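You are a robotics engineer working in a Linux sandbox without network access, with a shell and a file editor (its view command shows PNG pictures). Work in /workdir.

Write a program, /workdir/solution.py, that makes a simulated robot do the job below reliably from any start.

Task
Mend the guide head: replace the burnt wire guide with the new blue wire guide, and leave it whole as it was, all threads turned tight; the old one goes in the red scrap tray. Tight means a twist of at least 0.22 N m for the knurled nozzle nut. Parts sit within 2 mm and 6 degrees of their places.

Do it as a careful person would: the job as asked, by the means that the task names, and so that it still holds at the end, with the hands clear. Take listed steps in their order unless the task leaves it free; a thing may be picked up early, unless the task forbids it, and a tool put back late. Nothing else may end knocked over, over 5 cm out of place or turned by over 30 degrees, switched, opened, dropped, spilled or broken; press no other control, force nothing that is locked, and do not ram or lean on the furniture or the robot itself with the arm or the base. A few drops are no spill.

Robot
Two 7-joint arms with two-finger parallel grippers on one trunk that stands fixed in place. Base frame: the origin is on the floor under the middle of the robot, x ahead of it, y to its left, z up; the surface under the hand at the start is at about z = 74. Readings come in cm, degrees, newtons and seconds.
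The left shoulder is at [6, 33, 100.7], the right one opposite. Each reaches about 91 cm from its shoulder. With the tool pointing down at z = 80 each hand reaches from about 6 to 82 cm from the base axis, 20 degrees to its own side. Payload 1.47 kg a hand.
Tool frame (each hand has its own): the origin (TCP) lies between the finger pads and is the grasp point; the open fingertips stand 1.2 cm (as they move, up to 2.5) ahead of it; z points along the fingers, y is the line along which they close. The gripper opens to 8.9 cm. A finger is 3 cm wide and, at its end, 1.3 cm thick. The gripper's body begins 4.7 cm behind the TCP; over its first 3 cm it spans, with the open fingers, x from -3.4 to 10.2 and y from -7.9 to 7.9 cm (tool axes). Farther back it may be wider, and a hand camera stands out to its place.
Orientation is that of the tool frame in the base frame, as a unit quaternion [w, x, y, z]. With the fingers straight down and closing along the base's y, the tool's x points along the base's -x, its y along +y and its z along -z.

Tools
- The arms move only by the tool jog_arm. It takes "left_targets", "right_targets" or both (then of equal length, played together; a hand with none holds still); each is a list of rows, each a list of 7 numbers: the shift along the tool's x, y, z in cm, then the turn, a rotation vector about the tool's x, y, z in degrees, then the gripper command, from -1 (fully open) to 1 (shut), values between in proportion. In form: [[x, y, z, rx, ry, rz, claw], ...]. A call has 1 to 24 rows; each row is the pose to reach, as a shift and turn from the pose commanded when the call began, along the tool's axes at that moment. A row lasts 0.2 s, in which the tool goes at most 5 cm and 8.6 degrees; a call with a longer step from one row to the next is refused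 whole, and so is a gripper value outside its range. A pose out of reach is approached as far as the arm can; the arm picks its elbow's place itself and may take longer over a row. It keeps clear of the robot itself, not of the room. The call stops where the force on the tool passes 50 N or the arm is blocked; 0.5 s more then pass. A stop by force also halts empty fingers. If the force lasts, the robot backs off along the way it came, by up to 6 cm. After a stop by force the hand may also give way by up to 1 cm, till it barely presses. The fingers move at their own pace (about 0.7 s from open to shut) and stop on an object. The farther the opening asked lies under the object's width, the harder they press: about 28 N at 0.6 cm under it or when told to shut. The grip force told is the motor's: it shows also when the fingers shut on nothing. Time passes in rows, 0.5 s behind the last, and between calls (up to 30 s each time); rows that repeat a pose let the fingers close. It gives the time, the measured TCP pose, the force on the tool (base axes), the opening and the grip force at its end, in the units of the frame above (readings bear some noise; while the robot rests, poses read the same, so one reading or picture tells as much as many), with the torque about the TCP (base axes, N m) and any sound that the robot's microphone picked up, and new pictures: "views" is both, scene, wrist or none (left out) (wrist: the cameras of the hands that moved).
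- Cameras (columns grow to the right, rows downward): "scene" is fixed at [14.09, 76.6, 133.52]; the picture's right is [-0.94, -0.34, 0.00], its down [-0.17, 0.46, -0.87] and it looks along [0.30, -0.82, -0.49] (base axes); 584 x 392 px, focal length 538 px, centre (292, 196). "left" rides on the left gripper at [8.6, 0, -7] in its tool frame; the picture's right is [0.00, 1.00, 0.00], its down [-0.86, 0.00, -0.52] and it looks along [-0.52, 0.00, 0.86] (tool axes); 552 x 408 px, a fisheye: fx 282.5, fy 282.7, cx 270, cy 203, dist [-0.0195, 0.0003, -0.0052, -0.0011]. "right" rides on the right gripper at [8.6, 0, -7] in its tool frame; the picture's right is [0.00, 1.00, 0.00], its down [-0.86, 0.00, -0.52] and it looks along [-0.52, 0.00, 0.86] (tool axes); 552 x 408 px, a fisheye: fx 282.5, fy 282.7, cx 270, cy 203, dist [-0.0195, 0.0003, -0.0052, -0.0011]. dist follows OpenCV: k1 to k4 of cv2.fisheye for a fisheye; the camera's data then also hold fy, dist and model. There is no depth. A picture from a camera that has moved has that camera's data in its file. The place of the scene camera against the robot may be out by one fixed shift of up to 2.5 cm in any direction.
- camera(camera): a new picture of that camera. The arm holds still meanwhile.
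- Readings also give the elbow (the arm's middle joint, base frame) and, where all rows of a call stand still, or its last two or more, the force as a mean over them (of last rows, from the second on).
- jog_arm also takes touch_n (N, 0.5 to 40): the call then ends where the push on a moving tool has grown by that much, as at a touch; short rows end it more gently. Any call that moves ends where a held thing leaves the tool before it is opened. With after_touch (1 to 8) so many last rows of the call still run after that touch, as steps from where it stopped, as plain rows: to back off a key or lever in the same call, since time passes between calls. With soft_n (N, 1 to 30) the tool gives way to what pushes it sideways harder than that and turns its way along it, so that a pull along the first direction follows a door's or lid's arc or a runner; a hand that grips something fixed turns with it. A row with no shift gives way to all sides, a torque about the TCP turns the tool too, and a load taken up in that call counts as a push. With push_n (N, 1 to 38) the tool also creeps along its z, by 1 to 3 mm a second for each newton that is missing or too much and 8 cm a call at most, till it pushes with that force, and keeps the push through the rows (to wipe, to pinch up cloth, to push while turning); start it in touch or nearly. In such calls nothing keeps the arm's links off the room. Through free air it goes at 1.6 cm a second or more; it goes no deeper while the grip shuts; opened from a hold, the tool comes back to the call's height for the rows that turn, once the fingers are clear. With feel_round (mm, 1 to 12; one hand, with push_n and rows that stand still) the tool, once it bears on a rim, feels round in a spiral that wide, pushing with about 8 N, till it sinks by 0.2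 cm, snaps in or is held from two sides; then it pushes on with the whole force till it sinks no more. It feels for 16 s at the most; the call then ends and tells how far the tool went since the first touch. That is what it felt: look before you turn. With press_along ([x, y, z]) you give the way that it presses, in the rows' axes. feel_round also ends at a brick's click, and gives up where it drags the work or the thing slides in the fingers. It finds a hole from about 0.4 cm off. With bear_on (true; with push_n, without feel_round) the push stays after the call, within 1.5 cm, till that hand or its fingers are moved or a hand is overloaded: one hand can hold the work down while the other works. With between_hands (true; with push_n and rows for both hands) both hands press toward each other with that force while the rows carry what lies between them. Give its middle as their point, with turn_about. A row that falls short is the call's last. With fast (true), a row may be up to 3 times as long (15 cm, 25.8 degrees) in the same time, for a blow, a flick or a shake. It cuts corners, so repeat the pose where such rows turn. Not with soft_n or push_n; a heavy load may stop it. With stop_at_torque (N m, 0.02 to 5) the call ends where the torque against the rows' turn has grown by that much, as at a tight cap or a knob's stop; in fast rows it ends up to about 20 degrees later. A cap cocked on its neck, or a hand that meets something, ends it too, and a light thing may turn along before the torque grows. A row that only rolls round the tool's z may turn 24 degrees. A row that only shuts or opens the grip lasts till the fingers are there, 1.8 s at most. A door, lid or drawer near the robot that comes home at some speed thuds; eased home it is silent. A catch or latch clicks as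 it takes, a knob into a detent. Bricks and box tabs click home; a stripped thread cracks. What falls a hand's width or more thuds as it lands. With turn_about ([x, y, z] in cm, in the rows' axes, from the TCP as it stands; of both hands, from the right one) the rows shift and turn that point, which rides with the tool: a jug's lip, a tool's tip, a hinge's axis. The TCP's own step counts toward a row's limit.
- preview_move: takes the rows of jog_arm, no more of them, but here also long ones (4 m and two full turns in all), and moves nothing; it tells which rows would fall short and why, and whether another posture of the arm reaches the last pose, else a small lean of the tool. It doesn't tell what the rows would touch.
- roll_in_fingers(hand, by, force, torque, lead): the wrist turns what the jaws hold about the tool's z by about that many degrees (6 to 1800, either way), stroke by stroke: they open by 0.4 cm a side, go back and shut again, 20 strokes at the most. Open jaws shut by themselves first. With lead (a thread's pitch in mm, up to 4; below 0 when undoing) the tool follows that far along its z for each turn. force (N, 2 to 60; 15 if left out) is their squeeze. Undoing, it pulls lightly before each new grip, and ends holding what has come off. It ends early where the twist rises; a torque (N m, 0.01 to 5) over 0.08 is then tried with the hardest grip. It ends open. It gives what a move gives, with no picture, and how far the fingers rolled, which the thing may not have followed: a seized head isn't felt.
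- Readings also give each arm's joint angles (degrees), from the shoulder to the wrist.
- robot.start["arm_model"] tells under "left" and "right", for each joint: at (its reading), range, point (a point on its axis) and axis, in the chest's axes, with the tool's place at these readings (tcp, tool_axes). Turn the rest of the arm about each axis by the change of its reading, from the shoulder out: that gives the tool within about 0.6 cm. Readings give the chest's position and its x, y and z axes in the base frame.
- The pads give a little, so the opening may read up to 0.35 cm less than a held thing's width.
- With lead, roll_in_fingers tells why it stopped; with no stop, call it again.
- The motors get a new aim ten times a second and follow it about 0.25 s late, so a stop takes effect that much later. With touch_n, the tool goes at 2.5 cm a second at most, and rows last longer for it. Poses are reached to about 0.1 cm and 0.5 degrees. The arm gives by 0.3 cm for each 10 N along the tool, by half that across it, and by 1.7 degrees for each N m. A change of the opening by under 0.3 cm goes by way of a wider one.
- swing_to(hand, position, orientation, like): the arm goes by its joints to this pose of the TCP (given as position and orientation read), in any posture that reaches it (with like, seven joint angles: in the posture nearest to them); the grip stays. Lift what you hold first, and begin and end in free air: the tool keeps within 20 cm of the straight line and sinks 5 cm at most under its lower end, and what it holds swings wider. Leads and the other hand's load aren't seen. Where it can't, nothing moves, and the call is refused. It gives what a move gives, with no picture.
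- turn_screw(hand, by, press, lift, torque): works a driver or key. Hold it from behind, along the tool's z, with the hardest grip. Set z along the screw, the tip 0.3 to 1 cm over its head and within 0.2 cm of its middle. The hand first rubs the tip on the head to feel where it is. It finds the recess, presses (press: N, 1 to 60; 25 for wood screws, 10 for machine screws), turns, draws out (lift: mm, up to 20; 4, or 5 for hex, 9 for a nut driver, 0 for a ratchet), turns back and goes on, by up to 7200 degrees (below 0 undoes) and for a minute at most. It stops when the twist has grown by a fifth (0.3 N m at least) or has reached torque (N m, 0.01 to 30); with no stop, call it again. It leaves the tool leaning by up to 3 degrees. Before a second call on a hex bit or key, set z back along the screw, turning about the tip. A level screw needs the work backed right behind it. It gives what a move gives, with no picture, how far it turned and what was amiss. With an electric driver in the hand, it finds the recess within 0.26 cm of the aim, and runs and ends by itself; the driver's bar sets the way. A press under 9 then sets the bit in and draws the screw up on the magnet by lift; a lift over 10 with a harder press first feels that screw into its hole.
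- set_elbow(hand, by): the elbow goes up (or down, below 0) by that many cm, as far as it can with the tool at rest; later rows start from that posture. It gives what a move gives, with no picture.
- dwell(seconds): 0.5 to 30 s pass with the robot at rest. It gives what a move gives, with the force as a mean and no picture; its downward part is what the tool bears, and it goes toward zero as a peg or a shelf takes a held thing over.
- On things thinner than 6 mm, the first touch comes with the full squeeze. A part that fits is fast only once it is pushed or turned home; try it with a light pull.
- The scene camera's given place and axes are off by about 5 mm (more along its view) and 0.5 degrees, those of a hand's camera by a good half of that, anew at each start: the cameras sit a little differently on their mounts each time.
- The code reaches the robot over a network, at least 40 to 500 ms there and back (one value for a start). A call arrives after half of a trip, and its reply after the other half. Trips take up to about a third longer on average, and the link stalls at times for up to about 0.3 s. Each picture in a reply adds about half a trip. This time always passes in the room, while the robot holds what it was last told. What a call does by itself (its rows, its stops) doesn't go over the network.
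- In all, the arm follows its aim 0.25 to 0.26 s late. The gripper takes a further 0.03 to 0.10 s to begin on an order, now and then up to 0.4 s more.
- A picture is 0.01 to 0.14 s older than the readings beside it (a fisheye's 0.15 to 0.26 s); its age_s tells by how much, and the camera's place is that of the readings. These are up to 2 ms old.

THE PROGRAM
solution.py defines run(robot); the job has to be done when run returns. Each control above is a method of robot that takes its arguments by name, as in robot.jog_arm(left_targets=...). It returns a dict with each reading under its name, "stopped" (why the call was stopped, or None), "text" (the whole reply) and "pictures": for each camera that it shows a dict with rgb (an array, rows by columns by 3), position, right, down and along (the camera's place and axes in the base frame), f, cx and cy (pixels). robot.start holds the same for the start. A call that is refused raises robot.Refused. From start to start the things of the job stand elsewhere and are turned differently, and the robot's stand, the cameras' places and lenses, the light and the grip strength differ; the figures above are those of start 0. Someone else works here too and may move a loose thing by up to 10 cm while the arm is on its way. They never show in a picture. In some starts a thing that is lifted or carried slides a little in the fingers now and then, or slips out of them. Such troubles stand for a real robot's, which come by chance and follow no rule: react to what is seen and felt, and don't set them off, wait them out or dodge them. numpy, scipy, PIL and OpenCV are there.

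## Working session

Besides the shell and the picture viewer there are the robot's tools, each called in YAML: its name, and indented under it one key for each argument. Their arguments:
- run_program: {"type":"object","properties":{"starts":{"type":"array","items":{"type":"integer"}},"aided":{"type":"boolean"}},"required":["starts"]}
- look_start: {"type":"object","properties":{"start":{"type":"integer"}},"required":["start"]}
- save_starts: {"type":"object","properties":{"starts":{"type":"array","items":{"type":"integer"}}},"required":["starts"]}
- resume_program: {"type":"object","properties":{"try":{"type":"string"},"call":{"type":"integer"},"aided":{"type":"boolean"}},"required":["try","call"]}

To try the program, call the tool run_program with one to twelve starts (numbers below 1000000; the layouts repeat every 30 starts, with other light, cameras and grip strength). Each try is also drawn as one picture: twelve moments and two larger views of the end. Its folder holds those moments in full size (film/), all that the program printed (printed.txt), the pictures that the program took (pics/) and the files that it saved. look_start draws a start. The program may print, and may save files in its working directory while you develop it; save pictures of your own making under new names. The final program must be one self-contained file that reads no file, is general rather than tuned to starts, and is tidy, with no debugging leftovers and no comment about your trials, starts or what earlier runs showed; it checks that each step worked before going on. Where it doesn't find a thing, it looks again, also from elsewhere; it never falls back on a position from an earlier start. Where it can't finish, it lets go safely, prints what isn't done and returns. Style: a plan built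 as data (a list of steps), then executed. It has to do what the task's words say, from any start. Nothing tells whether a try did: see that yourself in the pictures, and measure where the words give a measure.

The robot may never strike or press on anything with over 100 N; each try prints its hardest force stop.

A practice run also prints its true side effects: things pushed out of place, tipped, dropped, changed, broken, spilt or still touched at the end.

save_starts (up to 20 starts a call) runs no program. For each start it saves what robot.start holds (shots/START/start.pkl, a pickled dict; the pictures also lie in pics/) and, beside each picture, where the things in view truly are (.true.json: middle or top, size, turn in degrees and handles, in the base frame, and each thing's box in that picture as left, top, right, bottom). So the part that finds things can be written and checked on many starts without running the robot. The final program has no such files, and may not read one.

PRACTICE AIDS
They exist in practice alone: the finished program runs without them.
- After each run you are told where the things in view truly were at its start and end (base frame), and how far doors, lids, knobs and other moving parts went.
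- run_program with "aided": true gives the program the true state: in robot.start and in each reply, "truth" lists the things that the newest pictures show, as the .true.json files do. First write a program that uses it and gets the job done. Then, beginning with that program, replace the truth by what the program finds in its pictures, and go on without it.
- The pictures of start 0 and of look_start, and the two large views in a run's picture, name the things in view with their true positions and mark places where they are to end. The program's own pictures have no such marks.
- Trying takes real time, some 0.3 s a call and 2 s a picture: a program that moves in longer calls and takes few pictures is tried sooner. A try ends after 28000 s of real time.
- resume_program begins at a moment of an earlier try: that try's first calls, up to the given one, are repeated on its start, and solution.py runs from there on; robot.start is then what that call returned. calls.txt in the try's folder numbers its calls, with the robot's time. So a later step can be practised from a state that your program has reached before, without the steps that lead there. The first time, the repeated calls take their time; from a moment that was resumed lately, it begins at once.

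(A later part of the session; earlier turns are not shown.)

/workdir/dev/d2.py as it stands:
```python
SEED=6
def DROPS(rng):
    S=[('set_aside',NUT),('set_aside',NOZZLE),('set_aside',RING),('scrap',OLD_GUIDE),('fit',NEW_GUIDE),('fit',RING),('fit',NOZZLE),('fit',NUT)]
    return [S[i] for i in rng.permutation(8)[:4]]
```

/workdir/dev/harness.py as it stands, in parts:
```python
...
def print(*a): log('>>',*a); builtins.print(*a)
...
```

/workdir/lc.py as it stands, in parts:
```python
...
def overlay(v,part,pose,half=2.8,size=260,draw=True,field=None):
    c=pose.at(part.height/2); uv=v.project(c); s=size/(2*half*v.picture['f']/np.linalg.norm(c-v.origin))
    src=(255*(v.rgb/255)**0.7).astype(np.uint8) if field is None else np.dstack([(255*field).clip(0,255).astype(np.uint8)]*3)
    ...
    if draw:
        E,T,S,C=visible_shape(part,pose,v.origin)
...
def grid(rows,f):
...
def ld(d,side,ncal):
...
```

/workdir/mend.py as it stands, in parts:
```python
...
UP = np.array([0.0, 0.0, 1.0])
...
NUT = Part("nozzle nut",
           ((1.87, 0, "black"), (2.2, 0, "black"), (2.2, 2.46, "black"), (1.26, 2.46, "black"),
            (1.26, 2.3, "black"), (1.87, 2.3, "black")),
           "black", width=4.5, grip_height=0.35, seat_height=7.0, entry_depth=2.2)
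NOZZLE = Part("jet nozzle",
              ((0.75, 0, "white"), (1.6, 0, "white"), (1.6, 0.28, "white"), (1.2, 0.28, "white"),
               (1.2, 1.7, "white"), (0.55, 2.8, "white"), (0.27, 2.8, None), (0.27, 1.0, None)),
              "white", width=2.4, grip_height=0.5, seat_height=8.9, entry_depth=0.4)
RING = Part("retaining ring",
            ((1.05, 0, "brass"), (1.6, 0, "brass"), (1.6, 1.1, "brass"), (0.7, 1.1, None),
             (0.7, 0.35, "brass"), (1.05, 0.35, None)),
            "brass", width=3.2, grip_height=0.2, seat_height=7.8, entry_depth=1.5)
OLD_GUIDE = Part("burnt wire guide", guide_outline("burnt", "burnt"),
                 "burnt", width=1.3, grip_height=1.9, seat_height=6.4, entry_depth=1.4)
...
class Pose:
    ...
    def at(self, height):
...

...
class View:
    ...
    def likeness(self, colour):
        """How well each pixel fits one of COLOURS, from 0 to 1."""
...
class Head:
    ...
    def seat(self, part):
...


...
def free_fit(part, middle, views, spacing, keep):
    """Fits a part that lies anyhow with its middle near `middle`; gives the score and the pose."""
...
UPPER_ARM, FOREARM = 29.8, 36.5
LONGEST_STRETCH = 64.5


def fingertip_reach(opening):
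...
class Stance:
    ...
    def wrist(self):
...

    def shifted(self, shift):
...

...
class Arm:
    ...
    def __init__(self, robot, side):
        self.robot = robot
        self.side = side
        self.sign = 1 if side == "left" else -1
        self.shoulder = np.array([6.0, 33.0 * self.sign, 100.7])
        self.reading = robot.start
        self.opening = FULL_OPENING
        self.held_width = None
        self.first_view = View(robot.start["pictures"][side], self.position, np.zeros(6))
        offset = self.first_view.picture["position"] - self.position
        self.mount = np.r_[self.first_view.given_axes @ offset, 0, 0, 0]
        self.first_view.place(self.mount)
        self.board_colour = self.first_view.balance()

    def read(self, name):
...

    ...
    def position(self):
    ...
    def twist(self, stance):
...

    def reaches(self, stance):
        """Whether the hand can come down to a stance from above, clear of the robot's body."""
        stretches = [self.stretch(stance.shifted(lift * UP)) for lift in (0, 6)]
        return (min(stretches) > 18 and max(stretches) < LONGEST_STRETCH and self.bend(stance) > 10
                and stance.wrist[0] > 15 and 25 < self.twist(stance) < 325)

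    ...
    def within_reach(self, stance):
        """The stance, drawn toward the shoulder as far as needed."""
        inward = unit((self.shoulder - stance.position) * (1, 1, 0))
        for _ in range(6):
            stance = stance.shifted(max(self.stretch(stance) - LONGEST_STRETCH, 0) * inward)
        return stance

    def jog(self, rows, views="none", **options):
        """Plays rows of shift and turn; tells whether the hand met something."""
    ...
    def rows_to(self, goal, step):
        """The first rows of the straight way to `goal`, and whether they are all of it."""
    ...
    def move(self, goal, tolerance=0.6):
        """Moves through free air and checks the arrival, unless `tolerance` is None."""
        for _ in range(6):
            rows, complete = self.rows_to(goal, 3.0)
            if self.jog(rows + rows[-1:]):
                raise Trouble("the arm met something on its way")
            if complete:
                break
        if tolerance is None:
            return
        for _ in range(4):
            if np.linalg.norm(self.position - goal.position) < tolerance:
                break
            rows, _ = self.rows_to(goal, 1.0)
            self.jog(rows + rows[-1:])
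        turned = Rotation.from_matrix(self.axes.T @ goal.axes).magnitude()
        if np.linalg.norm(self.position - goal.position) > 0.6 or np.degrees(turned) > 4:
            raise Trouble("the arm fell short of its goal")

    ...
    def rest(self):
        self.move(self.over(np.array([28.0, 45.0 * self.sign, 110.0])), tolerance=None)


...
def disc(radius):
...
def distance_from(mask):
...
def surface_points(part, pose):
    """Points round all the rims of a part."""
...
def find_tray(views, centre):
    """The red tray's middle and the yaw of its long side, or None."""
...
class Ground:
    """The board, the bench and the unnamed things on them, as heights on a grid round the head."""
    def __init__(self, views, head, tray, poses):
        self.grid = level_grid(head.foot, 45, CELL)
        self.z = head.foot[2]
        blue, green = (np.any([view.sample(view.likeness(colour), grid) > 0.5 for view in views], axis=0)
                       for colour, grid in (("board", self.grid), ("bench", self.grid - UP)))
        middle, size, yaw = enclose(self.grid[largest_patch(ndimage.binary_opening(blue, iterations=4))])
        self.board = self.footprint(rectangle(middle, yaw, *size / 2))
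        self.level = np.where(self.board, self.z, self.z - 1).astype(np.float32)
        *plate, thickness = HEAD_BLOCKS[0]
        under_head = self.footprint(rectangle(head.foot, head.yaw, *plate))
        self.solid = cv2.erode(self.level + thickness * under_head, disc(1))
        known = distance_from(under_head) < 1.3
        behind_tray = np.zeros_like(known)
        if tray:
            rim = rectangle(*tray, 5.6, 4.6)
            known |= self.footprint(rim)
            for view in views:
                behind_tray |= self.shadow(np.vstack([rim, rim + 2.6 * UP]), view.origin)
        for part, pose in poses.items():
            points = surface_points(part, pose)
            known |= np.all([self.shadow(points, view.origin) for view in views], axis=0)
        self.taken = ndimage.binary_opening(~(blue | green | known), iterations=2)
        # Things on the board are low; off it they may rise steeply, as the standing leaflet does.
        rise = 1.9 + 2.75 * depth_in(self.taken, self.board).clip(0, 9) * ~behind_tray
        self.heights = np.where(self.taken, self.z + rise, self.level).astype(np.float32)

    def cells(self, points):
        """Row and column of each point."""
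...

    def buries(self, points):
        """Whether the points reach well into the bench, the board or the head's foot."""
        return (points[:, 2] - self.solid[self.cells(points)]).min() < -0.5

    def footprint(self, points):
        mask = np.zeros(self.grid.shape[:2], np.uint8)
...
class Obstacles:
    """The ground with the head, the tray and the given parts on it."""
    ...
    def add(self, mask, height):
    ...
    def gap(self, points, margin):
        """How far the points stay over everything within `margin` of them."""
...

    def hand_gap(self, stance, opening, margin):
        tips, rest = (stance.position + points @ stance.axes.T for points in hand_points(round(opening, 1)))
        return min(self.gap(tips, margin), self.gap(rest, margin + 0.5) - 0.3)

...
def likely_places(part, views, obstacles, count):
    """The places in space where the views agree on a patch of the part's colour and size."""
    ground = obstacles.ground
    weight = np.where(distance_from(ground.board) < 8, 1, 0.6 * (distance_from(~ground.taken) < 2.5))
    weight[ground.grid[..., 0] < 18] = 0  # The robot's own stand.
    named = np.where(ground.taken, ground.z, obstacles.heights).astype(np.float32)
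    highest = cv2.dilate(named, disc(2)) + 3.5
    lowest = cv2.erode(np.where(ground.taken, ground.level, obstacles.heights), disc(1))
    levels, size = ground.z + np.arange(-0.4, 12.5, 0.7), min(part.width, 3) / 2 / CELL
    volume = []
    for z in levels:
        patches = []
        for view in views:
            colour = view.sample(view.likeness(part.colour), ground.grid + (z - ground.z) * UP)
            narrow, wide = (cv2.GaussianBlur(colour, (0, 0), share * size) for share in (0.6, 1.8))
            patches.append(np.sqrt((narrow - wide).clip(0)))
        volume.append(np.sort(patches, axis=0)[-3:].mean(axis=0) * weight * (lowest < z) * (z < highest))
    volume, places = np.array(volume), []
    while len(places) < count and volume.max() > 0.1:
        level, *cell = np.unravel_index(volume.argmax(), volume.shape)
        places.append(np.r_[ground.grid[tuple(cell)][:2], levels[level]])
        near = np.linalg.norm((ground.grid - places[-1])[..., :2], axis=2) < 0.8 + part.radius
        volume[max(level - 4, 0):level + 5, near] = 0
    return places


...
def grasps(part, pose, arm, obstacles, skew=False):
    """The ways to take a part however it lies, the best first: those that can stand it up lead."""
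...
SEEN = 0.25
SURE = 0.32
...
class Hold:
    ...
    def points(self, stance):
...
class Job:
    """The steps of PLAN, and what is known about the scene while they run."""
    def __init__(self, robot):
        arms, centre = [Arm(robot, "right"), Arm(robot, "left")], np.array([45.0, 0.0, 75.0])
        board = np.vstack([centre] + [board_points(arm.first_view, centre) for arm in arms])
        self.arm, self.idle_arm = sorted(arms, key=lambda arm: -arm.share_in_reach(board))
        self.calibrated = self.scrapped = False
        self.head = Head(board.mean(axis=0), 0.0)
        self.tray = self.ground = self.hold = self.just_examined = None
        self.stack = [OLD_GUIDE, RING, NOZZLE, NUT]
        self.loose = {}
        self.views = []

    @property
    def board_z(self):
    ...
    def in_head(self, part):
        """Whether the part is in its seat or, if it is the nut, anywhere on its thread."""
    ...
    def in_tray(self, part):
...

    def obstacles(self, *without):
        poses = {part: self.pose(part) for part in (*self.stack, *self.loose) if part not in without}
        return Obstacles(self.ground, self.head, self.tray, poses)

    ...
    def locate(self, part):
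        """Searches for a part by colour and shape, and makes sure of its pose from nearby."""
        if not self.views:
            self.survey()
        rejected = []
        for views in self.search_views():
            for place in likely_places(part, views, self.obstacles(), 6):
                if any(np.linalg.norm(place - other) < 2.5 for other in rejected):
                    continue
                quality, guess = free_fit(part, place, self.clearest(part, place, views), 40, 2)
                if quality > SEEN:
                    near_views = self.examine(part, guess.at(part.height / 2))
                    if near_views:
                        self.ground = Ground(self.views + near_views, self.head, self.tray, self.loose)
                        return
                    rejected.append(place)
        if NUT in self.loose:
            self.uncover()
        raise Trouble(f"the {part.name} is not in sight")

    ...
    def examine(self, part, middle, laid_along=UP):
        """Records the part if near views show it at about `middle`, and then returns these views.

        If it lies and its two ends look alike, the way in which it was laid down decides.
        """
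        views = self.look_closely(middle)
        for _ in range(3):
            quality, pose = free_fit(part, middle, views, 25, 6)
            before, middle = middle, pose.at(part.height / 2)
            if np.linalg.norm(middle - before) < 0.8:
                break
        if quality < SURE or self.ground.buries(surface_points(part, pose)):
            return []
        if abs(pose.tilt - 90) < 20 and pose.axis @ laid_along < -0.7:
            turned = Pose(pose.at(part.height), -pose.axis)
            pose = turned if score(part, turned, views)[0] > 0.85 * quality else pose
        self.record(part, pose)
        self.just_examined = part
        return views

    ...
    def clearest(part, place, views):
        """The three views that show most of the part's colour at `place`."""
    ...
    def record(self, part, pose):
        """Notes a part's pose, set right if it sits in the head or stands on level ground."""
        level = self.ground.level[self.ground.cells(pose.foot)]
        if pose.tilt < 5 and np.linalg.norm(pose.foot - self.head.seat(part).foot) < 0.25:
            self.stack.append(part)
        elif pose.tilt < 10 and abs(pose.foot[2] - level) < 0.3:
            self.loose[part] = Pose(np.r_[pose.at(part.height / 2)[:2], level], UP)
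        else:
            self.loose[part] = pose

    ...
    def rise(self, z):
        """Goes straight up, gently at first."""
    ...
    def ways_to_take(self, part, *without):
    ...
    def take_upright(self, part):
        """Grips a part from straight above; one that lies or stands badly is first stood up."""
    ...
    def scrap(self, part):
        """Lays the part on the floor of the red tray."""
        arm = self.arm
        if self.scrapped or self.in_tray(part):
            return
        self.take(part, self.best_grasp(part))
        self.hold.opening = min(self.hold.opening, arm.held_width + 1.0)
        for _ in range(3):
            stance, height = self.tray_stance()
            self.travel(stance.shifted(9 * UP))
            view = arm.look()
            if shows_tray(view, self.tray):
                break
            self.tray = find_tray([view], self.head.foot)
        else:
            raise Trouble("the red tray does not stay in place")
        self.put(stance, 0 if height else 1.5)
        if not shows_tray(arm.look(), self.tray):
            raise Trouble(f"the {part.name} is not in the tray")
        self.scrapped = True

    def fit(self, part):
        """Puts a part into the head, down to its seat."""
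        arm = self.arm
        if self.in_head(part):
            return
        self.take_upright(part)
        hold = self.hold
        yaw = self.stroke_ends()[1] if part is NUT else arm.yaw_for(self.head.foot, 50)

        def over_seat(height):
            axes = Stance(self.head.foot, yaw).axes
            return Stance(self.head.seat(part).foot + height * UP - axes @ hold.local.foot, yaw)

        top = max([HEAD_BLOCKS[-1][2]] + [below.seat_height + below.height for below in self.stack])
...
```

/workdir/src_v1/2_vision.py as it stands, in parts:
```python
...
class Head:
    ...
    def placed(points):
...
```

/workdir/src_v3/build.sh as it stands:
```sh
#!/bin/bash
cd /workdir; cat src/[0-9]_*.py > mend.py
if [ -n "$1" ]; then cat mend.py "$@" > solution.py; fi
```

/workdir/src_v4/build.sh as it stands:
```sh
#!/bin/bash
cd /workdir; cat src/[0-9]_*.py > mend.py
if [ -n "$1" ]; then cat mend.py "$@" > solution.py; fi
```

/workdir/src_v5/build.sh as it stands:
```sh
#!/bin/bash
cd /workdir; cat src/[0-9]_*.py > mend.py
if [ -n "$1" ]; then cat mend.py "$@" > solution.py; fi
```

```bash
cd /workdir; python3 - <<'E'
import re
def sub(f,a,b):
    s=open(f).read(); assert s.count(a)==1,(f,a,s.count(a)); open(f,'w').write(s.replace(a,b))
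A='src/3_arm.py'; M='src/4_map.py'; J='src/5_job.py'
sub(A,"LONGEST_STRETCH = 64.5\n","LONGEST_STRETCH = 64.5\nFARTHEST_ACROSS = 26.0\n")
sub(A,"        self.held_width = None\n        self.first_view","        self.held_width = None\n        self.guard = {}\n        self.first_view")
sub(A,'''    def reaches(self, stance):
        """Whether the hand can come down to a stance from above, clear of the robot's body."""
''','''    def overreach(self, stance):
        """How far the hand stands in the space of the other arm."""
        return max(0, *(-self.sign * y - FARTHEST_ACROSS for _, y, _ in (stance.position, stance.wrist)))

    def reaches(self, stance):
        """Whether the hand can come down to a stance from above, clear of the robot's body."""
''')
sub(A,"and stance.wrist[0] > 15 and 25 < self.twist(stance) < 325)","and stance.wrist[0] > 15 and 25 < self.twist(stance) < 325 and not self.overreach(stance))")
sub(A,'''        """The stance, drawn toward the shoulder as far as needed."""
''','''        """The stance, drawn toward the shoulder as far as needed."""
        stance = stance.shifted((0, self.sign * self.overreach(stance), 0))
''')
sub(A,'''        """Moves through free air and checks the arrival, unless `tolerance` is None."""
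        for _ in range(6):
            rows, complete = self.rows_to(goal, 3.0)
            if self.jog(rows + rows[-1:]):
                raise''','''        """Moves through free air and checks the arrival, unless `tolerance` is None.

        Once the arm has met something, it goes slowly and stops at a light touch.
        """
        for _ in range(6):
            rows, complete = self.rows_to(goal, 3.0)
            if self.jog(rows + rows[-1:], **self.guard):
                self.guard = {"touch_n": 12}
                raise''')
sub(A,'''            rows, _ = self.rows_to(goal, 1.0)
            self.jog(rows + rows[-1:])''','''            rows, _ = self.rows_to(goal, 1.0)
            self.jog(rows + rows[-1:], **self.guard)''')
sub(A,"np.array([28.0, 45.0 * self.sign, 110.0])","np.array([26.0, 52.0 * self.sign, 110.0])")

sub(M,'''        self.solid = cv2.erode(self.level + thickness * under_head, disc(1))
        known = distance_from(under_head) < 1.3
''','''        # The robot's stand is level with the bench, and a part may sink into the gap between them.
        stand = (self.grid[..., 0] < 21) & ~self.board
        self.solid = cv2.erode(self.level + thickness * under_head - stand, disc(1))
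        known = stand | (distance_from(under_head) < 1.3)
''')
sub(M,'''    def buries(self, points):
        """Whether the points reach well into the bench, the board or the head's foot."""
        return (points[:, 2] - self.solid[self.cells(points)]).min() < -0.5

''','')
sub(M,'''    def hand_gap(self, stance''','''    def bears(self, points):
        """Whether a part with these points neither floats nor is sunk into the ground or the head's foot."""
        sunk = (self.ground.solid[self.ground.cells(points)] - points[:, 2]).max()
        return self.gap(points, 0.25) < 0.9 and sunk < 0.5

    def hand_gap(self, stance''')
sub(M,"    weight[ground.grid[..., 0] < 18] = 0  # The robot's own stand.\n","    weight[ground.grid[..., 0] < 14] = 0  # The robot's own body.\n")

sub(J,"        self.calibrated = self.scrapped = False\n","        self.calibrated = False\n")
sub(J,"        self.loose = {}\n        self.views","        self.loose = {}\n        self.placed = set()\n        self.falls = Counter()\n        self.views")
sub(J,'''    def obstacles(self, *without):''','''    def may_stay(self, part):
        """Whether a part that fell into its place is left there; if it can be, it is put in anew."""
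        self.falls[part] += 1
        return self.falls[part] > 3 or not self.ways_to_take(part)

    def obstacles(self, *without):''')
sub(J,'''            for place in likely_places(part, views, self.obstacles(), 6):
                if any(np.linalg.norm(place - other) < 2.5 for other in rejected):
                    continue
                quality, guess = free_fit(part, place, self.clearest(part, place, views), 40, 2)
                if quality > SEEN:
                    near_views = self.examine(part, guess.at(part.height / 2))
                    if near_views:
                        self.ground = Ground(self.views + near_views, self.head, self.tray, self.loose)
                        return
                    rejected.append(place)
''','''            fits = [(*free_fit(part, place, self.clearest(part, place, views), 40, 2), place)
                    for place in likely_places(part, views, self.obstacles(), 6)
                    if all(np.linalg.norm(place - other) > 2.5 for other in rejected)]
            for quality, guess, place in sorted(fits, key=lambda fit: -fit[0]):
                if quality > SEEN:
                    near_views = self.examine(part, guess.at(part.height / 2))
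                    if near_views:
                        self.ground = Ground(self.views + near_views, self.head, self.tray, self.loose)
                        return
                    rejected.append(place)
''')
sub(J,"if quality < SURE or self.ground.buries(surface_points(part, pose)):","if quality < SURE or not self.obstacles(part).bears(surface_points(part, pose)):")
sub(J,"        if self.scrapped or self.in_tray(part):\n","        if part in self.placed or (self.in_tray(part) and self.may_stay(part)):\n")
sub(J,"        self.scrapped = True\n","        self.placed.add(part)\n")
sub(J,'''        if self.in_head(part):
            return
        self.take_upright(part)''','''        if self.in_head(part) and (part in self.placed or part is NUT or self.may_stay(part)):
            return
        self.take_upright(part)''')
sub(J,'''            self.stack.append(part)
            self.rise(arm.position[2] + 4)
''','''            self.stack.append(part)
            self.placed.add(part)
            self.rise(arm.position[2] + 4)
''')
E
src/build.sh; awk 'length>108' mend.py
cat > t21.py <<'E'
from lc import *
import sys
def show(d,side,n,part,true,poses={}):
    arm,head,views,near=ld(d,side,n)
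    tray=find_tray(views,head.foot)
    g=Ground(views,head,tray,{}); ob=Obstacles(g,head,tray,{p:head.seat(p) for p in poses})
    print(d,part.name,'true',true)
    for place in likely_places(part,views,ob,6):
        q,p=free_fit(part,place,Job.clearest(part,place,views),40,2)
        print('   ',place,'q %.2f'%q,p.at(part.height/2),round(p.tilt),ob.bears(surface_points(part,p)))
    return arm,head,views,ob
arm,head,views,ob=show('033_start5','right',112,NUT,(18.4,-11.4,75.3),[OLD_GUIDE,RING,NOZZLE])
pose=Pose(np.array([18.35,-11.45,75.3+1.23]),-UP)
for g in grasps(NUT,pose,arm,ob)[:3]: print(g)
show('033_start2','right',115,NUT,(40.8,2.7,76.3),[OLD_GUIDE,RING,NOZZLE])
E
python3 t21.py; grep -n "DROP\|\] head\|survey\|>>" runs/029_start12/out.txt | cut -c1-130 | head -40
```

```text
        """Whether a part with these points neither floats nor is sunk into the ground or the head's foot."""
033_start5 nozzle nut true (18.4, -11.4, 75.3)
    [37.49  7.28 77.43] q 0.30 [37.73  6.8  76.74] 91 False
    [37.74  4.28 76.03] q 0.30 [37.12  5.44 76.26] 82 False
    [14.24 27.03 76.73] q 0.34 [13.56 27.97 75.6 ] 139 True
    [37.49 10.28 76.73] q 0.27 [37.24  9.17 76.31] 90 False
    [37.24  7.78 80.93] q 0.37 [37.75  7.02 80.32] 91 False
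    [35.24  2.53 78.13] q 0.28 [35.77  2.73 77.51] 78 False
Grasp(stance=Stance(position=array([ 19.27, -11.28,  76.6 ]), yaw=np.float64(10.183588428718174), pitch=-60), opening=np.float64(5.994183004927299), width=np.float64(4.394183004927299), put_pitch=np.float64(30.0), leaves_upright=np.False_, cost=np.float64(21.04121585416653))
Grasp(stance=Stance(position=array([ 19.31, -11.53,  76.62]), yaw=np.float64(355.18358842871817), pitch=-60), opening=np.float64(5.99717437547327), width=np.float64(4.397174375473269), put_pitch=np.float64(30.0), leaves_upright=np.False_, cost=np.float64(21.049387679334313))
Grasp(stance=Stance(position=array([ 19.32, -11.28,  76.57]), yaw=np.float64(10.183588428718174), pitch=-62), opening=np.float64(5.994183004927299), width=np.float64(4.394183004927299), put_pitch=np.float64(28.0), leaves_upright=np.False_, cost=np.float64(21.137292159009558))
033_start2 nozzle nut true (40.8, 2.7, 76.3)
    [38.47  3.   80.22] q 0.44 [40.4   2.71 78.64] 162 True
    [41.22  2.5  75.32] q 0.74 [40.85  2.72 76.22] 1 True
    [38.22  2.   76.72] q 0.35 [40.18  3.12 77.64] 10 True
    [37.97  3.5  83.72] q 0.27 [38.52  3.78 82.42] 99 False
    [16.72 13.5  74.62] q 0.17 [16.73 12.69 75.48] 99 True
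    [35.22 -2.5  78.12] q 0.27 [35.73 -2.34 76.94] 78 False
1:[0] t 0.00 survey left
3:    [17] head [33.   13.01 75.02] -0.08 moved [0.18 0.04 0.02] n 52 [-0.1   0.05  0.03  0.16 -0.14  0.07]
10:    [40] head [32.99 13.   75.02] -0.10 moved [-0. -0.  0.] n 7
16:   DROP 94 nozzle nut row 2 of 9 [39.86 13.02 90.7 ]
17:>> set aside nozzle nut: the part left the fingers
19:[99] t 184.30 survey left
21:    [110] head [33.   13.01 75.02] -0.01 moved [0.  0.1 0. ] n 32
29:    [134] head [33.   13.01 75.02] -0.02 moved [ 0. -0.  0.] n 8
34:   DROP 146 jet nozzle row 0 of 9 [32.68 11.33 88.6 ]
35:>> set aside jet nozzle: the part left the fingers
37:[151] t 287.20 survey left
39:    [164] head [33.   13.   75.02] -0.01 moved [-0.    0.09  0.  ] n 32
92:>> set aside jet nozzle: the jet nozzle is not in sight
94:[416] t 877.90 survey left
96:    [432] head [33.   13.   75.02] -0.01 moved [0.01 0.1  0.  ] n 32
109:    [478] head [32.99 13.   75.02] -0.01 moved [-0.01 -0.    0.  ] n 8
116:    [504] head [33.   13.   75.02] -0.01 moved [-0.01  0.    0.  ] n 8
120:   DROP 512 burnt wire guide row 0 of 9 [34.16 10.4  88.7 ]
121:>> scrap burnt wire guide: the part left the fingers
123:[517] t 1062.10 survey left
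125:    [527] head [32.99 12.99 75.02] -0.04 moved [-0.01  0.09  0.  ] n 32
141:    [595] head [33.01 13.   75.02] -0.02 moved [0.02 0.01 0.  ] n 8
154:    [638] head [33.   13.   75.02] 0.03 moved [0.   0.01 0.  ] n 8
165:[656] t 1274.80 survey left
167:    [669] head [33.   12.99 75.02] -0.03 moved [0.01 0.1  0.  ] n 32
227:>> fit jet nozzle: the jet nozzle is not in sight
229:[915] t 1872.50 survey left
231:    [926] head [33.   13.   75.02] -0.00 moved [0.   0.11 0.  ] n 32
279:>> fit jet nozzle: the jet nozzle is not in sight
281:[1148] t 2394.60 survey left
283:    [1159] head [33.   12.99 75.02] -0.03 moved [-0.    0.09  0.  ] n 32
334:>> fit jet nozzle: the jet nozzle is not in sight
336:[1402] t 2979.20 survey left
338:    [1412] head [33.01 13.   75.02] -0.06 moved [0.2  0.21 0.  ] n 32
391:>> fit jet nozzle: the jet nozzle is not in sight
393:[1645] t 3551.50 survey left
395:    [1659] head [32.99 12.99 75.02] -0.02 moved [-0.02  0.09  0.  ] n 32
463:>> fit jet nozzle: the jet nozzle is not in sight
465:[1931] t 4208.10 survey left
467:    [1945] head [33.   12.99 75.02] 0.01 moved [0.01 0.11 0.  ] n 32
```

```bash
cd /workdir; cat > t21.py <<'E'
from lc import *
import sys
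def show(d,side,n,part,true,poses={},fit=True):
    arm,head,views,near=ld(d,side,n)
    tray=find_tray(views,head.foot)
    g=Ground(views,head,tray,{}); ob=Obstacles(g,head,tray,{p:head.seat(p) for p in poses})
    print(d,part.name,'true',true)
    for i,place in enumerate(likely_places(part,views,ob,20)):
        s=''
        if np.linalg.norm(place-true)<2.5:
            q,p=free_fit(part,place,Job.clearest(part,place,views),40,2); s=('q %.2f'%q,p.at(part.height/2),round(p.tilt),ob.bears(surface_points(part,p)),len(grasps(part,p,arm,ob)))
        print('   ',i,place,s)
    return arm,head,views,ob
show('033_start5','right',112,NUT,(18.4,-11.4,75.3),[OLD_GUIDE,RING,NOZZLE])
show('029_start12','left',164,NOZZLE,(17.2,-8.9,74.8),[OLD_GUIDE,RING])
E
python3 t21.py
```

```text
033_start5 nozzle nut true (18.4, -11.4, 75.3)
    0 [37.49  7.28 77.43] 
    1 [37.74  4.28 76.03] 
    2 [14.24 27.03 76.73] 
    3 [37.49 10.28 76.73] 
    4 [37.24  7.78 80.93] 
    5 [35.24  2.53 78.13] 
    6 [59.74 18.78 78.13] 
    7 [16.49 17.78 74.63] 
    8 [59.74 10.28 78.13] 
    9 [37.74  4.28 79.53] 
    10 [56.74 -6.47 75.33] 
    11 [16.74 14.78 74.63] 
    12 [59.74  7.28 78.13] 
    13 [34.49 13.53 78.13] 
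    14 [30.99  2.03 76.73] 
    15 [ 38.99 -11.47  75.33] 
    16 [37.24 10.78 80.23] 
    17 [ 19.24 -11.97  74.63] ('q 0.41', array([ 18.21, -11.58,  75.14]), 179, np.True_, 1300)
    18 [ 46.74 -10.72  75.33] 
    19 [53.99 -4.72 78.13] 
029_start12 jet nozzle true (17.2, -8.9, 74.8)
    0 [16.5  -3.75 74.62] 
    1 [42.75  0.25 75.32] 
    2 [45.25  0.5  76.72] 
    3 [30.5   9.5  79.52] 
    4 [18.5  -2.25 77.42] 
    5 [30.25 16.5  78.82] 
    6 [35.75 10.   78.12] 
    7 [45.25 -2.5  76.72] 
    8 [35.5  16.25 79.52] 
    9 [35.25 15.   83.02] 
    10 [42.5  -2.25 76.72] 
    11 [30.5  11.   83.02] 
    12 [35.25 10.75 81.62] 
    13 [28.75  8.   75.32] 
    14 [28.75 18.   75.32] 
    15 [31.25 15.5  82.32] 
    16 [30.   12.   79.52] 
    17 [59.25  1.5  76.02] 
    18 [36.75  7.75 76.72] 
    19 [59.5  12.5  76.72] 
```

```bash
cd /workdir; cat > t22.py <<'E'
from lc import *
import sys
def show(d,side,n,n2,part,true,poses={}):
    arm,head,views,near=ld(d,side,n)
    tray=find_tray(views,head.foot)
    g=Ground(views,head,tray,{}); ob=Obstacles(g,head,tray,{p:head.seat(p) for p in poses})
    allv=near(n2,len(near(n2,1000))-len(near(n,1000))); allv=[v for v in allv if v.tcp[2]>98]
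    print(d,part.name,'true',true,len(allv))
    for k in range(0,len(allv)-3,4):
        vs=allv[k:k+4]; print(' set',vs[0].tcp)
        for i,place in enumerate(likely_places(part,vs,ob,12)):
            if np.linalg.norm(place-true)<2.5:
                q,p=free_fit(part,place,Job.clearest(part,place,vs),40,2); print('   ',i,place,'q %.2f'%q,p.at(part.height/2),round(p.tilt),ob.bears(surface_points(part,p)),len(grasps(part,p,arm,ob)))
show('033_start5','right',112,278,NUT,(18.4,-11.4,75.3),[OLD_GUIDE,RING,NOZZLE])
show('029_start12','left',164,414,NOZZLE,(17.2,-8.9,74.8),[OLD_GUIDE,RING])
E
python3 t22.py
```

```text
033_start5 nozzle nut true (18.4, -11.4, 75.3) 13
 set [32.9  23.8  98.94]
 set [ 56.93  11.32 100.13]
    4 [ 19.99 -11.22  76.03] q 0.45 [ 18.32 -11.48  75.24] 178 True 274
 set [33.16 -7.89 99.06]
    4 [ 19.74 -11.72  75.33] q 0.53 [ 18.38 -11.45  75.4 ] 179 True 1560
    8 [17.49 -9.72 74.63] q 0.45 [ 18.39 -11.42  75.04] 19 True 0
029_start12 jet nozzle true (17.2, -8.9, 74.8) 35
 set [17.13 -3.56 99.06]
 set [32.86 28.99 98.99]
 set [32.97 -3.02 99.01]
 set [42.35 13.03 99.09]
 set [23.46 12.89 99.14]
 set [32.95 43.02 99.2 ]
 set [ 33.04 -16.98  98.95]
 set [50.89 12.99 99.1 ]
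```

```bash
cd /workdir; cat > t23.py <<'E'
from lc import *
arm,head,views,near=ld('029_start12','left',164)
allv=near(414,len(near(414,1000))-len(near(164,1000))); allv=[v for v in allv if v.tcp[2]>98]
for v in allv: print(v.tcp,end=' ')
vs=[v for v in allv if abs(v.tcp[1]+3)<0.3 and v.tcp[0]>30][:4]
P=Pose(np.array([17.2,-8.9,74.8])-1.4*UP,UP)
rows=[[overlay(v,NOZZLE,P,half=8,size=260,draw=False) for v in vs],[overlay(v,NOZZLE,P,half=8,size=260,draw=False,field=v.likeness('white')) for v in vs]]
grid(rows,'pics/a.png')
q,p=free_fit(NOZZLE,np.array([17.2,-8.9,74.8]),vs,40,2); print(q,p.at(1.4),p.tilt)
E
python3 t23.py; grep "free" runs/029_start12/out.txt | tail -2
```

```text
[17.13 -3.56 99.06] [ 16.93  -3.72 102.71] [ 16.95  -3.67 101.93] [33.21 28.98 98.91] [32.86 28.99 98.99] [32.99 28.96 99.06] [33.01 29.03 98.95] [33.05 -3.05 98.78] [32.97 -3.02 99.01] [32.96 -3.02 99.06] [32.98 -3.01 99.03] [42.9  13.03 98.96] [42.35 13.03 99.09] [42.63 12.98 98.94] [42.61 13.04 99.03] [23.35 13.04 98.92] [23.46 12.89 99.14] [23.4  13.01 98.99] [23.33 13.02 99.03] [32.94 43.03 98.79] [32.95 43.02 99.2 ] [33.1  43.01 98.99] [32.89 42.94 99.03] [ 32.96 -17.07  99.18] [ 33.04 -16.98  98.95] [ 32.98 -17.01  99.04] [ 33.13 -16.94  99.05] [51.09 13.09 99.14] [50.89 12.99 99.1 ] [51.09 12.97 98.92] [50.93 12.93 98.97] [15.12 13.12 99.26] [14.96 12.83 98.93] [14.93 13.08 99.05] [14.99 12.95 99.04] 0.11561408673955503 [16.98 -9.97 75.82] 80.53341279733634
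    [2688] free 40 q 0.23 at [32.02 11.13 81.07] tilt 46 err [14.82 20.03  6.27] true tilt 47 dt 1.20
    [2688] free 40 q 0.24 at [30.78 14.4  83.02] tilt 67 err [13.58 23.3   8.22] true tilt 47 dt 1.28
```

View /workdir/pics/a.png

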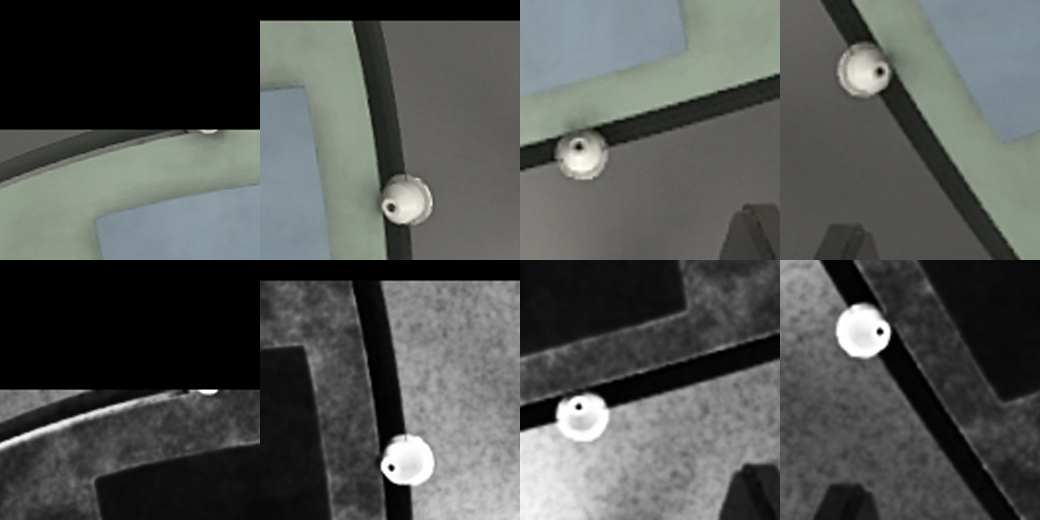

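```bash
cd /workdir; sed -i "s/(17.2,-8.9,74.8)/(17,-3.7,74.8)/; /033_start5/d" t22.py; python3 t22.py; sed -i 's/        """Whether a part with these points neither floats nor is sunk into the ground or the head.s foot."""/        """Whether a part with these points neither floats nor is sunk in the ground or the head'"'"'s foot."""/' src/4_map.py; sed -i 's/self.obstacles(), 6)/self.obstacles(), 8)/' src/5_job.py; src/build.sh; awk 'length>108' mend.py
```

```text
029_start12 jet nozzle true (17, -3.7, 74.8) 35
 set [17.13 -3.56 99.06]
    1 [16.75 -4.25 74.62] q 0.69 [17.15 -4.16 74.81] 49 True 0
 set [32.86 28.99 98.99]
 set [32.97 -3.02 99.01]
    0 [16.5  -4.5  74.62] q 0.63 [17.05 -4.45 74.73] 49 True 0
 set [42.35 13.03 99.09]
    0 [16.75 -4.25 74.62] q 0.54 [17.07 -4.09 75.43] 32 True 56
 set [23.46 12.89 99.14]
    0 [17.   -3.75 75.32] q 0.57 [17.03 -4.56 74.7 ] 48 True 0
 set [32.95 43.02 99.2 ]
    0 [16.5  -3.25 74.62] q 0.33 [16.92 -4.34 75.06] 33 True 0
 set [ 33.04 -16.98  98.95]
 set [50.89 12.99 99.1 ]
    0 [17.25 -4.   75.32] q 0.45 [17.03 -4.19 75.31] 36 True 34
```

```bash
cd /workdir; src/build.sh dev/harness.py dev/drops.py dev/d2.py; python3 -c "import ast;ast.parse(open('solution.py').read())"
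```

```text
(no output)
```

run_program:
  starts: [17,23,5,2,27,22]
  aided: true

```text
start 17: the program ran to its end; ended at 1616 s after 932 calls; force stops 0; side effects: none; picture: runs/034_start17/film.png
truly, at the start (base frame, cm): blue wire guide middle [41.1, 2.0, 76.4], turned 40.0 degrees; jet nozzle middle [33.0, -2.0, 85.3], turned -90.0 degrees; knurled nozzle nut middle [33.0, -2.0, 83.3], turned -90.0 degrees; red scrap tray top [40.0, -22.6, 75.4], turned -40.0 degrees; red scrap tray middle [40.0, -22.6, 76.2], turned -40.0 degrees; guide head leaflet middle [68.6, 11.7, 87.3], turned -83.0 degrees; guide head middle [33.0, -2.0, 78.9], turned -90.0 degrees; guide kit board middle [37.0, -2.0, 75.4], turned -90.0 degrees; red parts case middle [43.0, -50.5, 74.8], turned 7.0 degrees; blue parts case middle [29.0, -51.0, 74.8], turned -8.0 degrees
truly, at the end (base frame, cm): jet nozzle middle [33.0, -1.9, 85.3], turned 57.0 degrees; knurled nozzle nut middle [33.0, -1.9, 83.3], turned -99.0 degrees; burnt wire guide middle [36.6, -22.8, 76.4], turned -132.0 degrees; red scrap tray top [39.9, -22.5, 75.4], turned -40.0 degrees; guide head middle [33.0, -1.9, 78.9], turned -91.0 degrees; guide kit board middle [37.0, -2.0, 75.4], turned -90.0 degrees; red scrap tray middle [39.9, -22.5, 76.2], turned -40.0 degrees; blue parts case middle [29.0, -51.0, 74.8], turned -8.0 degrees; brown mailer left inner wall middle [33.1, -62.6, 74.1], turned to 0.0 degrees (shut 90.0, open 0.0); brown mailer left wall top middle [33.1, -65.8, 74.1], turned to 0.0 degrees (shut 90.0, open 0.0); red parts case middle [43.0, -50.5, 74.8], turned 7.0 degrees; brown mailer left front ear middle [25.1, -70.0, 74.1], turned to -0.0 degrees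 (shut 90.0, open 0.0); brown mailer left outer wall middle [33.1, -69.0, 74.1], turned to -0.0 degrees (shut 90.0, open 0.0); guide head leaflet middle [68.6, 11.7, 87.3], turned -83.0 degrees; brown mailer left back ear middle [41.1, -69.9, 74.1], turned to 0.0 degrees (shut 90.0, open 0.0)
truly, parts that move: brown mailer left inner wall turns from 90 (shut) to 0 (open) degrees: 0 at the start, 0 to 0 on the way, 0 at the end; brown mailer left wall top turns from 90 (shut) to 0 (open) degrees: 0 at the start, 0 to 0 on the way, 0 at the end; brown mailer left front ear turns from 90 (shut) to 0 (open) degrees: -0 at the start, -0 to -0 on the way, -0 at the end; brown mailer left outer wall turns from 90 (shut) to 0 (open) degrees: -0 at the start, -0 to -0 on the way, -0 at the end; brown mailer left back ear turns from 90 (shut) to 0 (open) degrees: 0 at the start, 0 to 0 on the way, 0 at the end
set aside nozzle nut: the part left the fingers
set aside retaining ring: the part left the fingers
scrap burnt wire guide: the part left the fingers
fit retaining ring: the part left the fingers
fit jet nozzle: the part left the fingers
The nut bears 0.37 N m.
Done: the new guide is in the head and the burnt one in the tray.

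start 23: the program ran to its end; ended at 1201 s after 670 calls; force stops 0; side effects: none; picture: runs/034_start23/film.png
truly, at the start (base frame, cm): blue wire guide middle [29.9, 9.6, 76.4], turned 15.0 degrees; jet nozzle middle [38.0, 8.0, 85.3], turned -90.0 degrees; knurled nozzle nut middle [38.0, 8.0, 83.3], turned -90.0 degrees; red scrap tray top [40.4, -10.4, 75.4], turned 80.0 degrees; red scrap tray middle [40.4, -10.4, 76.2], turned 80.0 degrees; guide head middle [38.0, 8.0, 78.9], turned -90.0 degrees; guide kit board middle [42.0, 8.0, 75.4], turned -90.0 degrees
truly, at the end (base frame, cm): jet nozzle middle [38.0, 8.0, 85.3], turned 171.0 degrees; knurled nozzle nut middle [38.0, 8.0, 83.3], turned 99.0 degrees; burnt wire guide middle [38.3, -8.0, 76.4], turned 161.0 degrees; red scrap tray top [40.4, -10.3, 75.4], turned 80.0 degrees; guide head middle [38.0, 8.0, 78.9], turned -90.0 degrees; guide kit board middle [42.0, 8.0, 75.4], turned -90.0 degrees; red scrap tray middle [40.4, -10.3, 76.2], turned 80.0 degrees; brown mailer left front ear middle [30.1, -60.0, 74.1], turned to -0.0 degrees (shut 90.0, open 0.0); blue parts case middle [34.0, -41.0, 74.8], turned -8.0 degrees; brown mailer left inner wall middle [38.1, -52.6, 74.1], turned to 0.0 degrees (shut 90.0, open 0.0); brown mailer left wall top middle [38.1, -55.8, 74.1], turned to 0.0 degrees (shut 90.0, open 0.0); brown mailer left outer wall middle [38.1, -59.0, 74.1], turned to -0.0 degrees (shut 90.0, open 0.0); brown mailer front wall middle [30.0, -71.0, 74.1], turned to -0.0 degrees (shut 90.0, open 0.0); brown mailer left back ear middle [46.1, -60.0, 74.1], turned to 0.0 degrees (shut 90.0, open 0.0); guide head leaflet middle [74.9, -5.4, 87.3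], turned -74.0 degrees; brown mailer middle [38.1, -71.0, 74.1], turned -90.0 degrees
truly, parts that move: brown mailer left front ear turns from 90 (shut) to 0 (open) degrees: -0 at the start, -0 to -0 on the way, -0 at the end; brown mailer left inner wall turns from 90 (shut) to 0 (open) degrees: 0 at the start, 0 to 0 on the way, 0 at the end; brown mailer left wall top turns from 90 (shut) to 0 (open) degrees: 0 at the start, 0 to 0 on the way, 0 at the end; brown mailer left outer wall turns from 90 (shut) to 0 (open) degrees: -0 at the start, -0 to -0 on the way, -0 at the end; brown mailer front wall turns from 90 (shut) to 0 (open) degrees: -0 at the start, -0 to -0 on the way, -0 at the end; brown mailer left back ear turns from 90 (shut) to 0 (open) degrees: 0 at the start, 0 to 0 on the way, 0 at the end
set aside nozzle nut: the part left the fingers
set aside jet nozzle: the part left the fingers
set aside retaining ring: the part left the fingers
scrap burnt wire guide: the part left the fingers
fit jet nozzle: the part left the fingers
The nut bears 0.31 N m.
Done: the new guide is in the head and the burnt one in the tray.

start 5: the program ran to its end; ended at 1575 s after 1021 calls; force stops 0; side effects: none; picture: runs/034_start5/film.png
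truly, at the start (base frame, cm): blue wire guide middle [45.5, 8.2, 76.4], turned -2.0 degrees; jet nozzle middle [33.0, 8.0, 85.3], turned -90.0 degrees; knurled nozzle nut middle [33.0, 8.0, 83.3], turned -90.0 degrees; red scrap tray top [42.6, -14.9, 75.4], turned -127.0 degrees; red scrap tray middle [42.6, -14.9, 76.2], turned -127.0 degrees; guide head middle [33.0, 8.0, 78.9], turned -90.0 degrees; guide kit board middle [37.0, 8.0, 75.4], turned -90.0 degrees; guide head leaflet middle [69.0, 20.0, 87.3], turned -84.0 degrees
truly, at the end (base frame, cm): blue wire guide middle [33.0, 8.0, 82.8], turned 80.0 degrees; jet nozzle middle [33.0, 8.1, 85.3], turned 133.0 degrees; knurled nozzle nut middle [33.0, 8.0, 83.3], turned 117.0 degrees; burnt wire guide middle [42.8, -14.8, 76.4], turned 39.0 degrees; red scrap tray top [42.6, -14.9, 75.4], turned -127.0 degrees; guide head middle [33.0, 8.0, 78.9], turned -91.0 degrees; guide kit board middle [37.0, 8.0, 75.4], turned -90.0 degrees; red scrap tray middle [42.6, -14.9, 76.2], turned -127.0 degrees; guide head leaflet middle [69.0, 20.0, 87.3], turned -84.0 degrees
truly, parts that move: brown mailer left inner wall turns from 90 (shut) to 0 (open) degrees: 0 at the start, 0 to 0 on the way, 0 at the end; brown mailer left wall top turns from 90 (shut) to 0 (open) degrees: 0 at the start, 0 to 0 on the way, 0 at the end
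set aside nozzle nut: the part left the fingers
scrap burnt wire guide: the part left the fingers
fit blue wire guide: the part left the fingers
fit nozzle nut: the part left the fingers
The nut bears 0.31 N m.
Done: the new guide is in the head and the burnt one in the tray.

start 2: the program ran to its end; ended at 1477 s after 815 calls; force stops 0; side effects: none; picture: runs/034_start2/film.png
truly, at the start (base frame, cm): blue wire guide middle [50.4, -3.7, 76.4], turned 100.0 degrees; jet nozzle middle [33.0, 3.0, 85.3], turned -90.0 degrees; knurled nozzle nut middle [33.0, 3.0, 83.3], turned -90.0 degrees; red scrap tray top [31.0, -14.0, 75.4], turned -90.0 degrees; guide head middle [33.0, 3.0, 78.9], turned -90.0 degrees; guide kit board middle [37.0, 3.0, 75.4], turned -90.0 degrees; guide head leaflet middle [69.2, 8.3, 87.3], turned -90.0 degrees; red scrap tray middle [31.0, -14.0, 76.2], turned -90.0 degrees; red parts case middle [43.0, -45.5, 74.8], turned 7.0 degrees; blue parts case middle [29.0, -46.0, 74.8], turned -8.0 degrees
truly, at the end (base frame, cm): blue wire guide middle [33.0, 3.0, 82.8], turned 153.0 degrees; jet nozzle middle [33.0, 3.0, 85.3], turned -96.0 degrees; knurled nozzle nut middle [33.0, 3.0, 83.3], turned -36.0 degrees; burnt wire guide middle [31.1, -14.0, 76.8], turned -93.0 degrees; red scrap tray top [31.0, -14.0, 75.4], turned -90.0 degrees; guide head middle [33.0, 3.0, 78.9], turned -91.0 degrees; guide kit board middle [37.0, 3.0, 75.4], turned -90.0 degrees; red scrap tray middle [31.0, -14.0, 76.2], turned -90.0 degrees; guide head leaflet middle [69.2, 8.3, 87.3], turned -90.0 degrees
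truly, parts that move: brown mailer left inner wall turns from 90 (shut) to 0 (open) degrees: 0 at the start, 0 to 0 on the way, 0 at the end
set aside nozzle nut: the part left the fingers
set aside jet nozzle: the part left the fingers
fit blue wire guide: the part left the fingers
fit nozzle nut: the part left the fingers
The nut bears 0.32 N m.
Done: the new guide is in the head and the burnt one in the tray.

start 27: the program ran to its end; ended at 1583 s after 915 calls; force stops 0; side effects: none; picture: runs/034_start27/film.png
truly, at the start (base frame, cm): blue wire guide middle [54.0, -10.7, 76.4], turned 76.0 degrees; jet nozzle middle [38.0, -2.0, 85.3], turned -90.0 degrees; knurled nozzle nut middle [38.0, -2.0, 83.3], turned -90.0 degrees; red scrap tray top [51.5, -25.0, 75.4], turned -136.0 degrees; guide head middle [38.0, -2.0, 78.9], turned -90.0 degrees; guide kit board middle [42.0, -2.0, 75.4], turned -90.0 degrees; red scrap tray middle [51.5, -25.0, 76.2], turned -136.0 degrees; blue parts case middle [34.0, -51.0, 74.8], turned -8.0 degrees; red parts case middle [48.0, -50.5, 74.8], turned 7.0 degrees
truly, at the end (base frame, cm): jet nozzle middle [37.9, -2.0, 85.3], turned 55.0 degrees; knurled nozzle nut middle [37.9, -2.0, 83.3], turned -121.0 degrees; burnt wire guide middle [51.7, -25.4, 76.8], turned 27.0 degrees; red scrap tray top [51.5, -25.0, 75.4], turned -136.0 degrees; guide head middle [37.9, -2.0, 78.9], turned -91.0 degrees; guide kit board middle [42.0, -2.0, 75.4], turned -90.0 degrees; red scrap tray middle [51.5, -25.0, 76.2], turned -136.0 degrees; blue parts case middle [34.0, -51.0, 74.8], turned -8.0 degrees; brown mailer left inner wall middle [38.1, -62.6, 74.1], turned to 0.0 degrees (shut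 90.0, open 0.0); brown mailer left wall top middle [38.1, -65.7, 74.1], turned to 0.0 degrees (shut 90.0, open 0.0); brown mailer left front ear middle [30.1, -70.0, 74.1], turned to -0.0 degrees (shut 90.0, open 0.0); brown mailer left outer wall middle [38.1, -69.0, 74.1], turned to -0.0 degrees (shut 90.0, open 0.0); red parts case middle [48.0, -50.5, 74.8], turned 7.0 degrees; brown mailer left back ear middle [46.1, -69.9, 74.1], turned to 0.0 degrees (shut 90.0, open 0.0)
truly, parts that move: brown mailer left inner wall turns from 90 (shut) to 0 (open) degrees: 0 at the start, 0 to 0 on the way, 0 at the end; brown mailer left wall top turns from 90 (shut) to 0 (open) degrees: 0 at the start, 0 to 0 on the way, 0 at the end; brown mailer left front ear turns from 90 (shut) to 0 (open) degrees: -0 at the start, -0 to -0 on the way, -0 at the end; brown mailer left outer wall turns from 90 (shut) to 0 (open) degrees: -0 at the start, -0 to -0 on the way, -0 at the end; brown mailer left back ear turns from 90 (shut) to 0 (open) degrees: 0 at the start, 0 to 0 on the way, 0 at the end
set aside jet nozzle: the part left the fingers
set aside retaining ring: the part left the fingers
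fit retaining ring: the retaining ring is not where it was
fit jet nozzle: the part left the fingers
fit nozzle nut: the part left the fingers
The nut bears 0.31 N m.
Done: the new guide is in the head and the burnt one in the tray.

start 22: the program ran to its end; ended at 1364 s after 527 calls; force stops 0; side effects: none; picture: runs/034_start22/film.png
truly, at the start (base frame, cm): blue wire guide middle [55.9, -8.4, 76.4], turned -80.0 degrees; jet nozzle middle [38.0, 3.0, 85.3], turned -90.0 degrees; knurled nozzle nut middle [38.0, 3.0, 83.3], turned -90.0 degrees; red scrap tray top [45.5, -18.0, 75.4], turned -7.0 degrees; guide head middle [38.0, 3.0, 78.9], turned -90.0 degrees; guide kit board middle [42.0, 3.0, 75.4], turned -90.0 degrees; red scrap tray middle [45.5, -18.0, 76.2], turned -7.0 degrees; guide head leaflet middle [71.1, -4.7, 87.3], turned -92.0 degrees; red parts case middle [48.0, -45.5, 74.8], turned 7.0 degrees; blue parts case middle [34.0, -46.0, 74.8], turned -8.0 degrees
truly, at the end (base frame, cm): blue wire guide middle [55.9, -8.4, 76.4], turned -80.0 degrees; retaining ring middle [35.5, -10.0, 75.5], turned -35.0 degrees; jet nozzle middle [38.0, 16.1, 76.4], turned 120.0 degrees; knurled nozzle nut middle [49.5, 3.0, 76.3], turned -16.0 degrees; burnt wire guide middle [44.9, -9.5, 76.0], turned -35.0 degrees; red scrap tray top [45.5, -18.0, 75.4], turned -6.0 degrees; red scrap tray middle [45.5, -18.0, 76.2], turned -6.0 degrees; guide head middle [38.0, 3.0, 78.9], turned -90.0 degrees; guide kit board middle [42.0, 3.0, 75.4], turned -90.0 degrees; guide head leaflet middle [71.1, -4.7, 87.3], turned -92.0 degrees; red parts case middle [48.0, -45.5, 74.8], turned 7.0 degrees
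truly, parts that move: brown mailer left inner wall turns from 90 (shut) to 0 (open) degrees: 0 at the start, 0 to 0 on the way, 0 at the end; brown mailer left front ear turns from 90 (shut) to 0 (open) degrees: -0 at the start, -0 to -0 on the way, -0 at the end; brown mailer left wall top turns from 90 (shut) to 0 (open) degrees: 0 at the start, 0 to 0 on the way, 0 at the end; brown mailer left outer wall turns from 90 (shut) to 0 (open) degrees: -0 at the start, -0 to -0 on the way, -0 at the end; brown mailer left back ear turns from 90 (shut) to 0 (open) degrees: 0 at the start, 0 to 0 on the way, 0 at the end; brown mailer front wall turns from 90 (shut) to 0 (open) degrees: -0 at the start, -0 to -0 on the way, -0 at the end
set aside retaining ring: the part left the fingers
scrap burnt wire guide: the part left the fingers
scrap burnt wire guide: the fingers cannot get at the burnt wire guide
scrap burnt wire guide: the fingers cannot get at the burnt wire guide
scrap burnt wire guide: the fingers cannot get at the burnt wire guide
scrap burnt wire guide: the fingers cannot get at the burnt wire guide
scrap burnt wire guide: the fingers cannot get at the burnt wire guide
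scrap burnt wire guide: the fingers cannot get at the burnt wire guide
scrap burnt wire guide: the fingers cannot get at the burnt wire guide
scrap burnt wire guide: the fingers cannot get at the burnt wire guide
Not done: scrap burnt wire guide; fit blue wire guide; fit retaining ring; fit jet nozzle; fit nozzle nut; tighten nozzle nut
```

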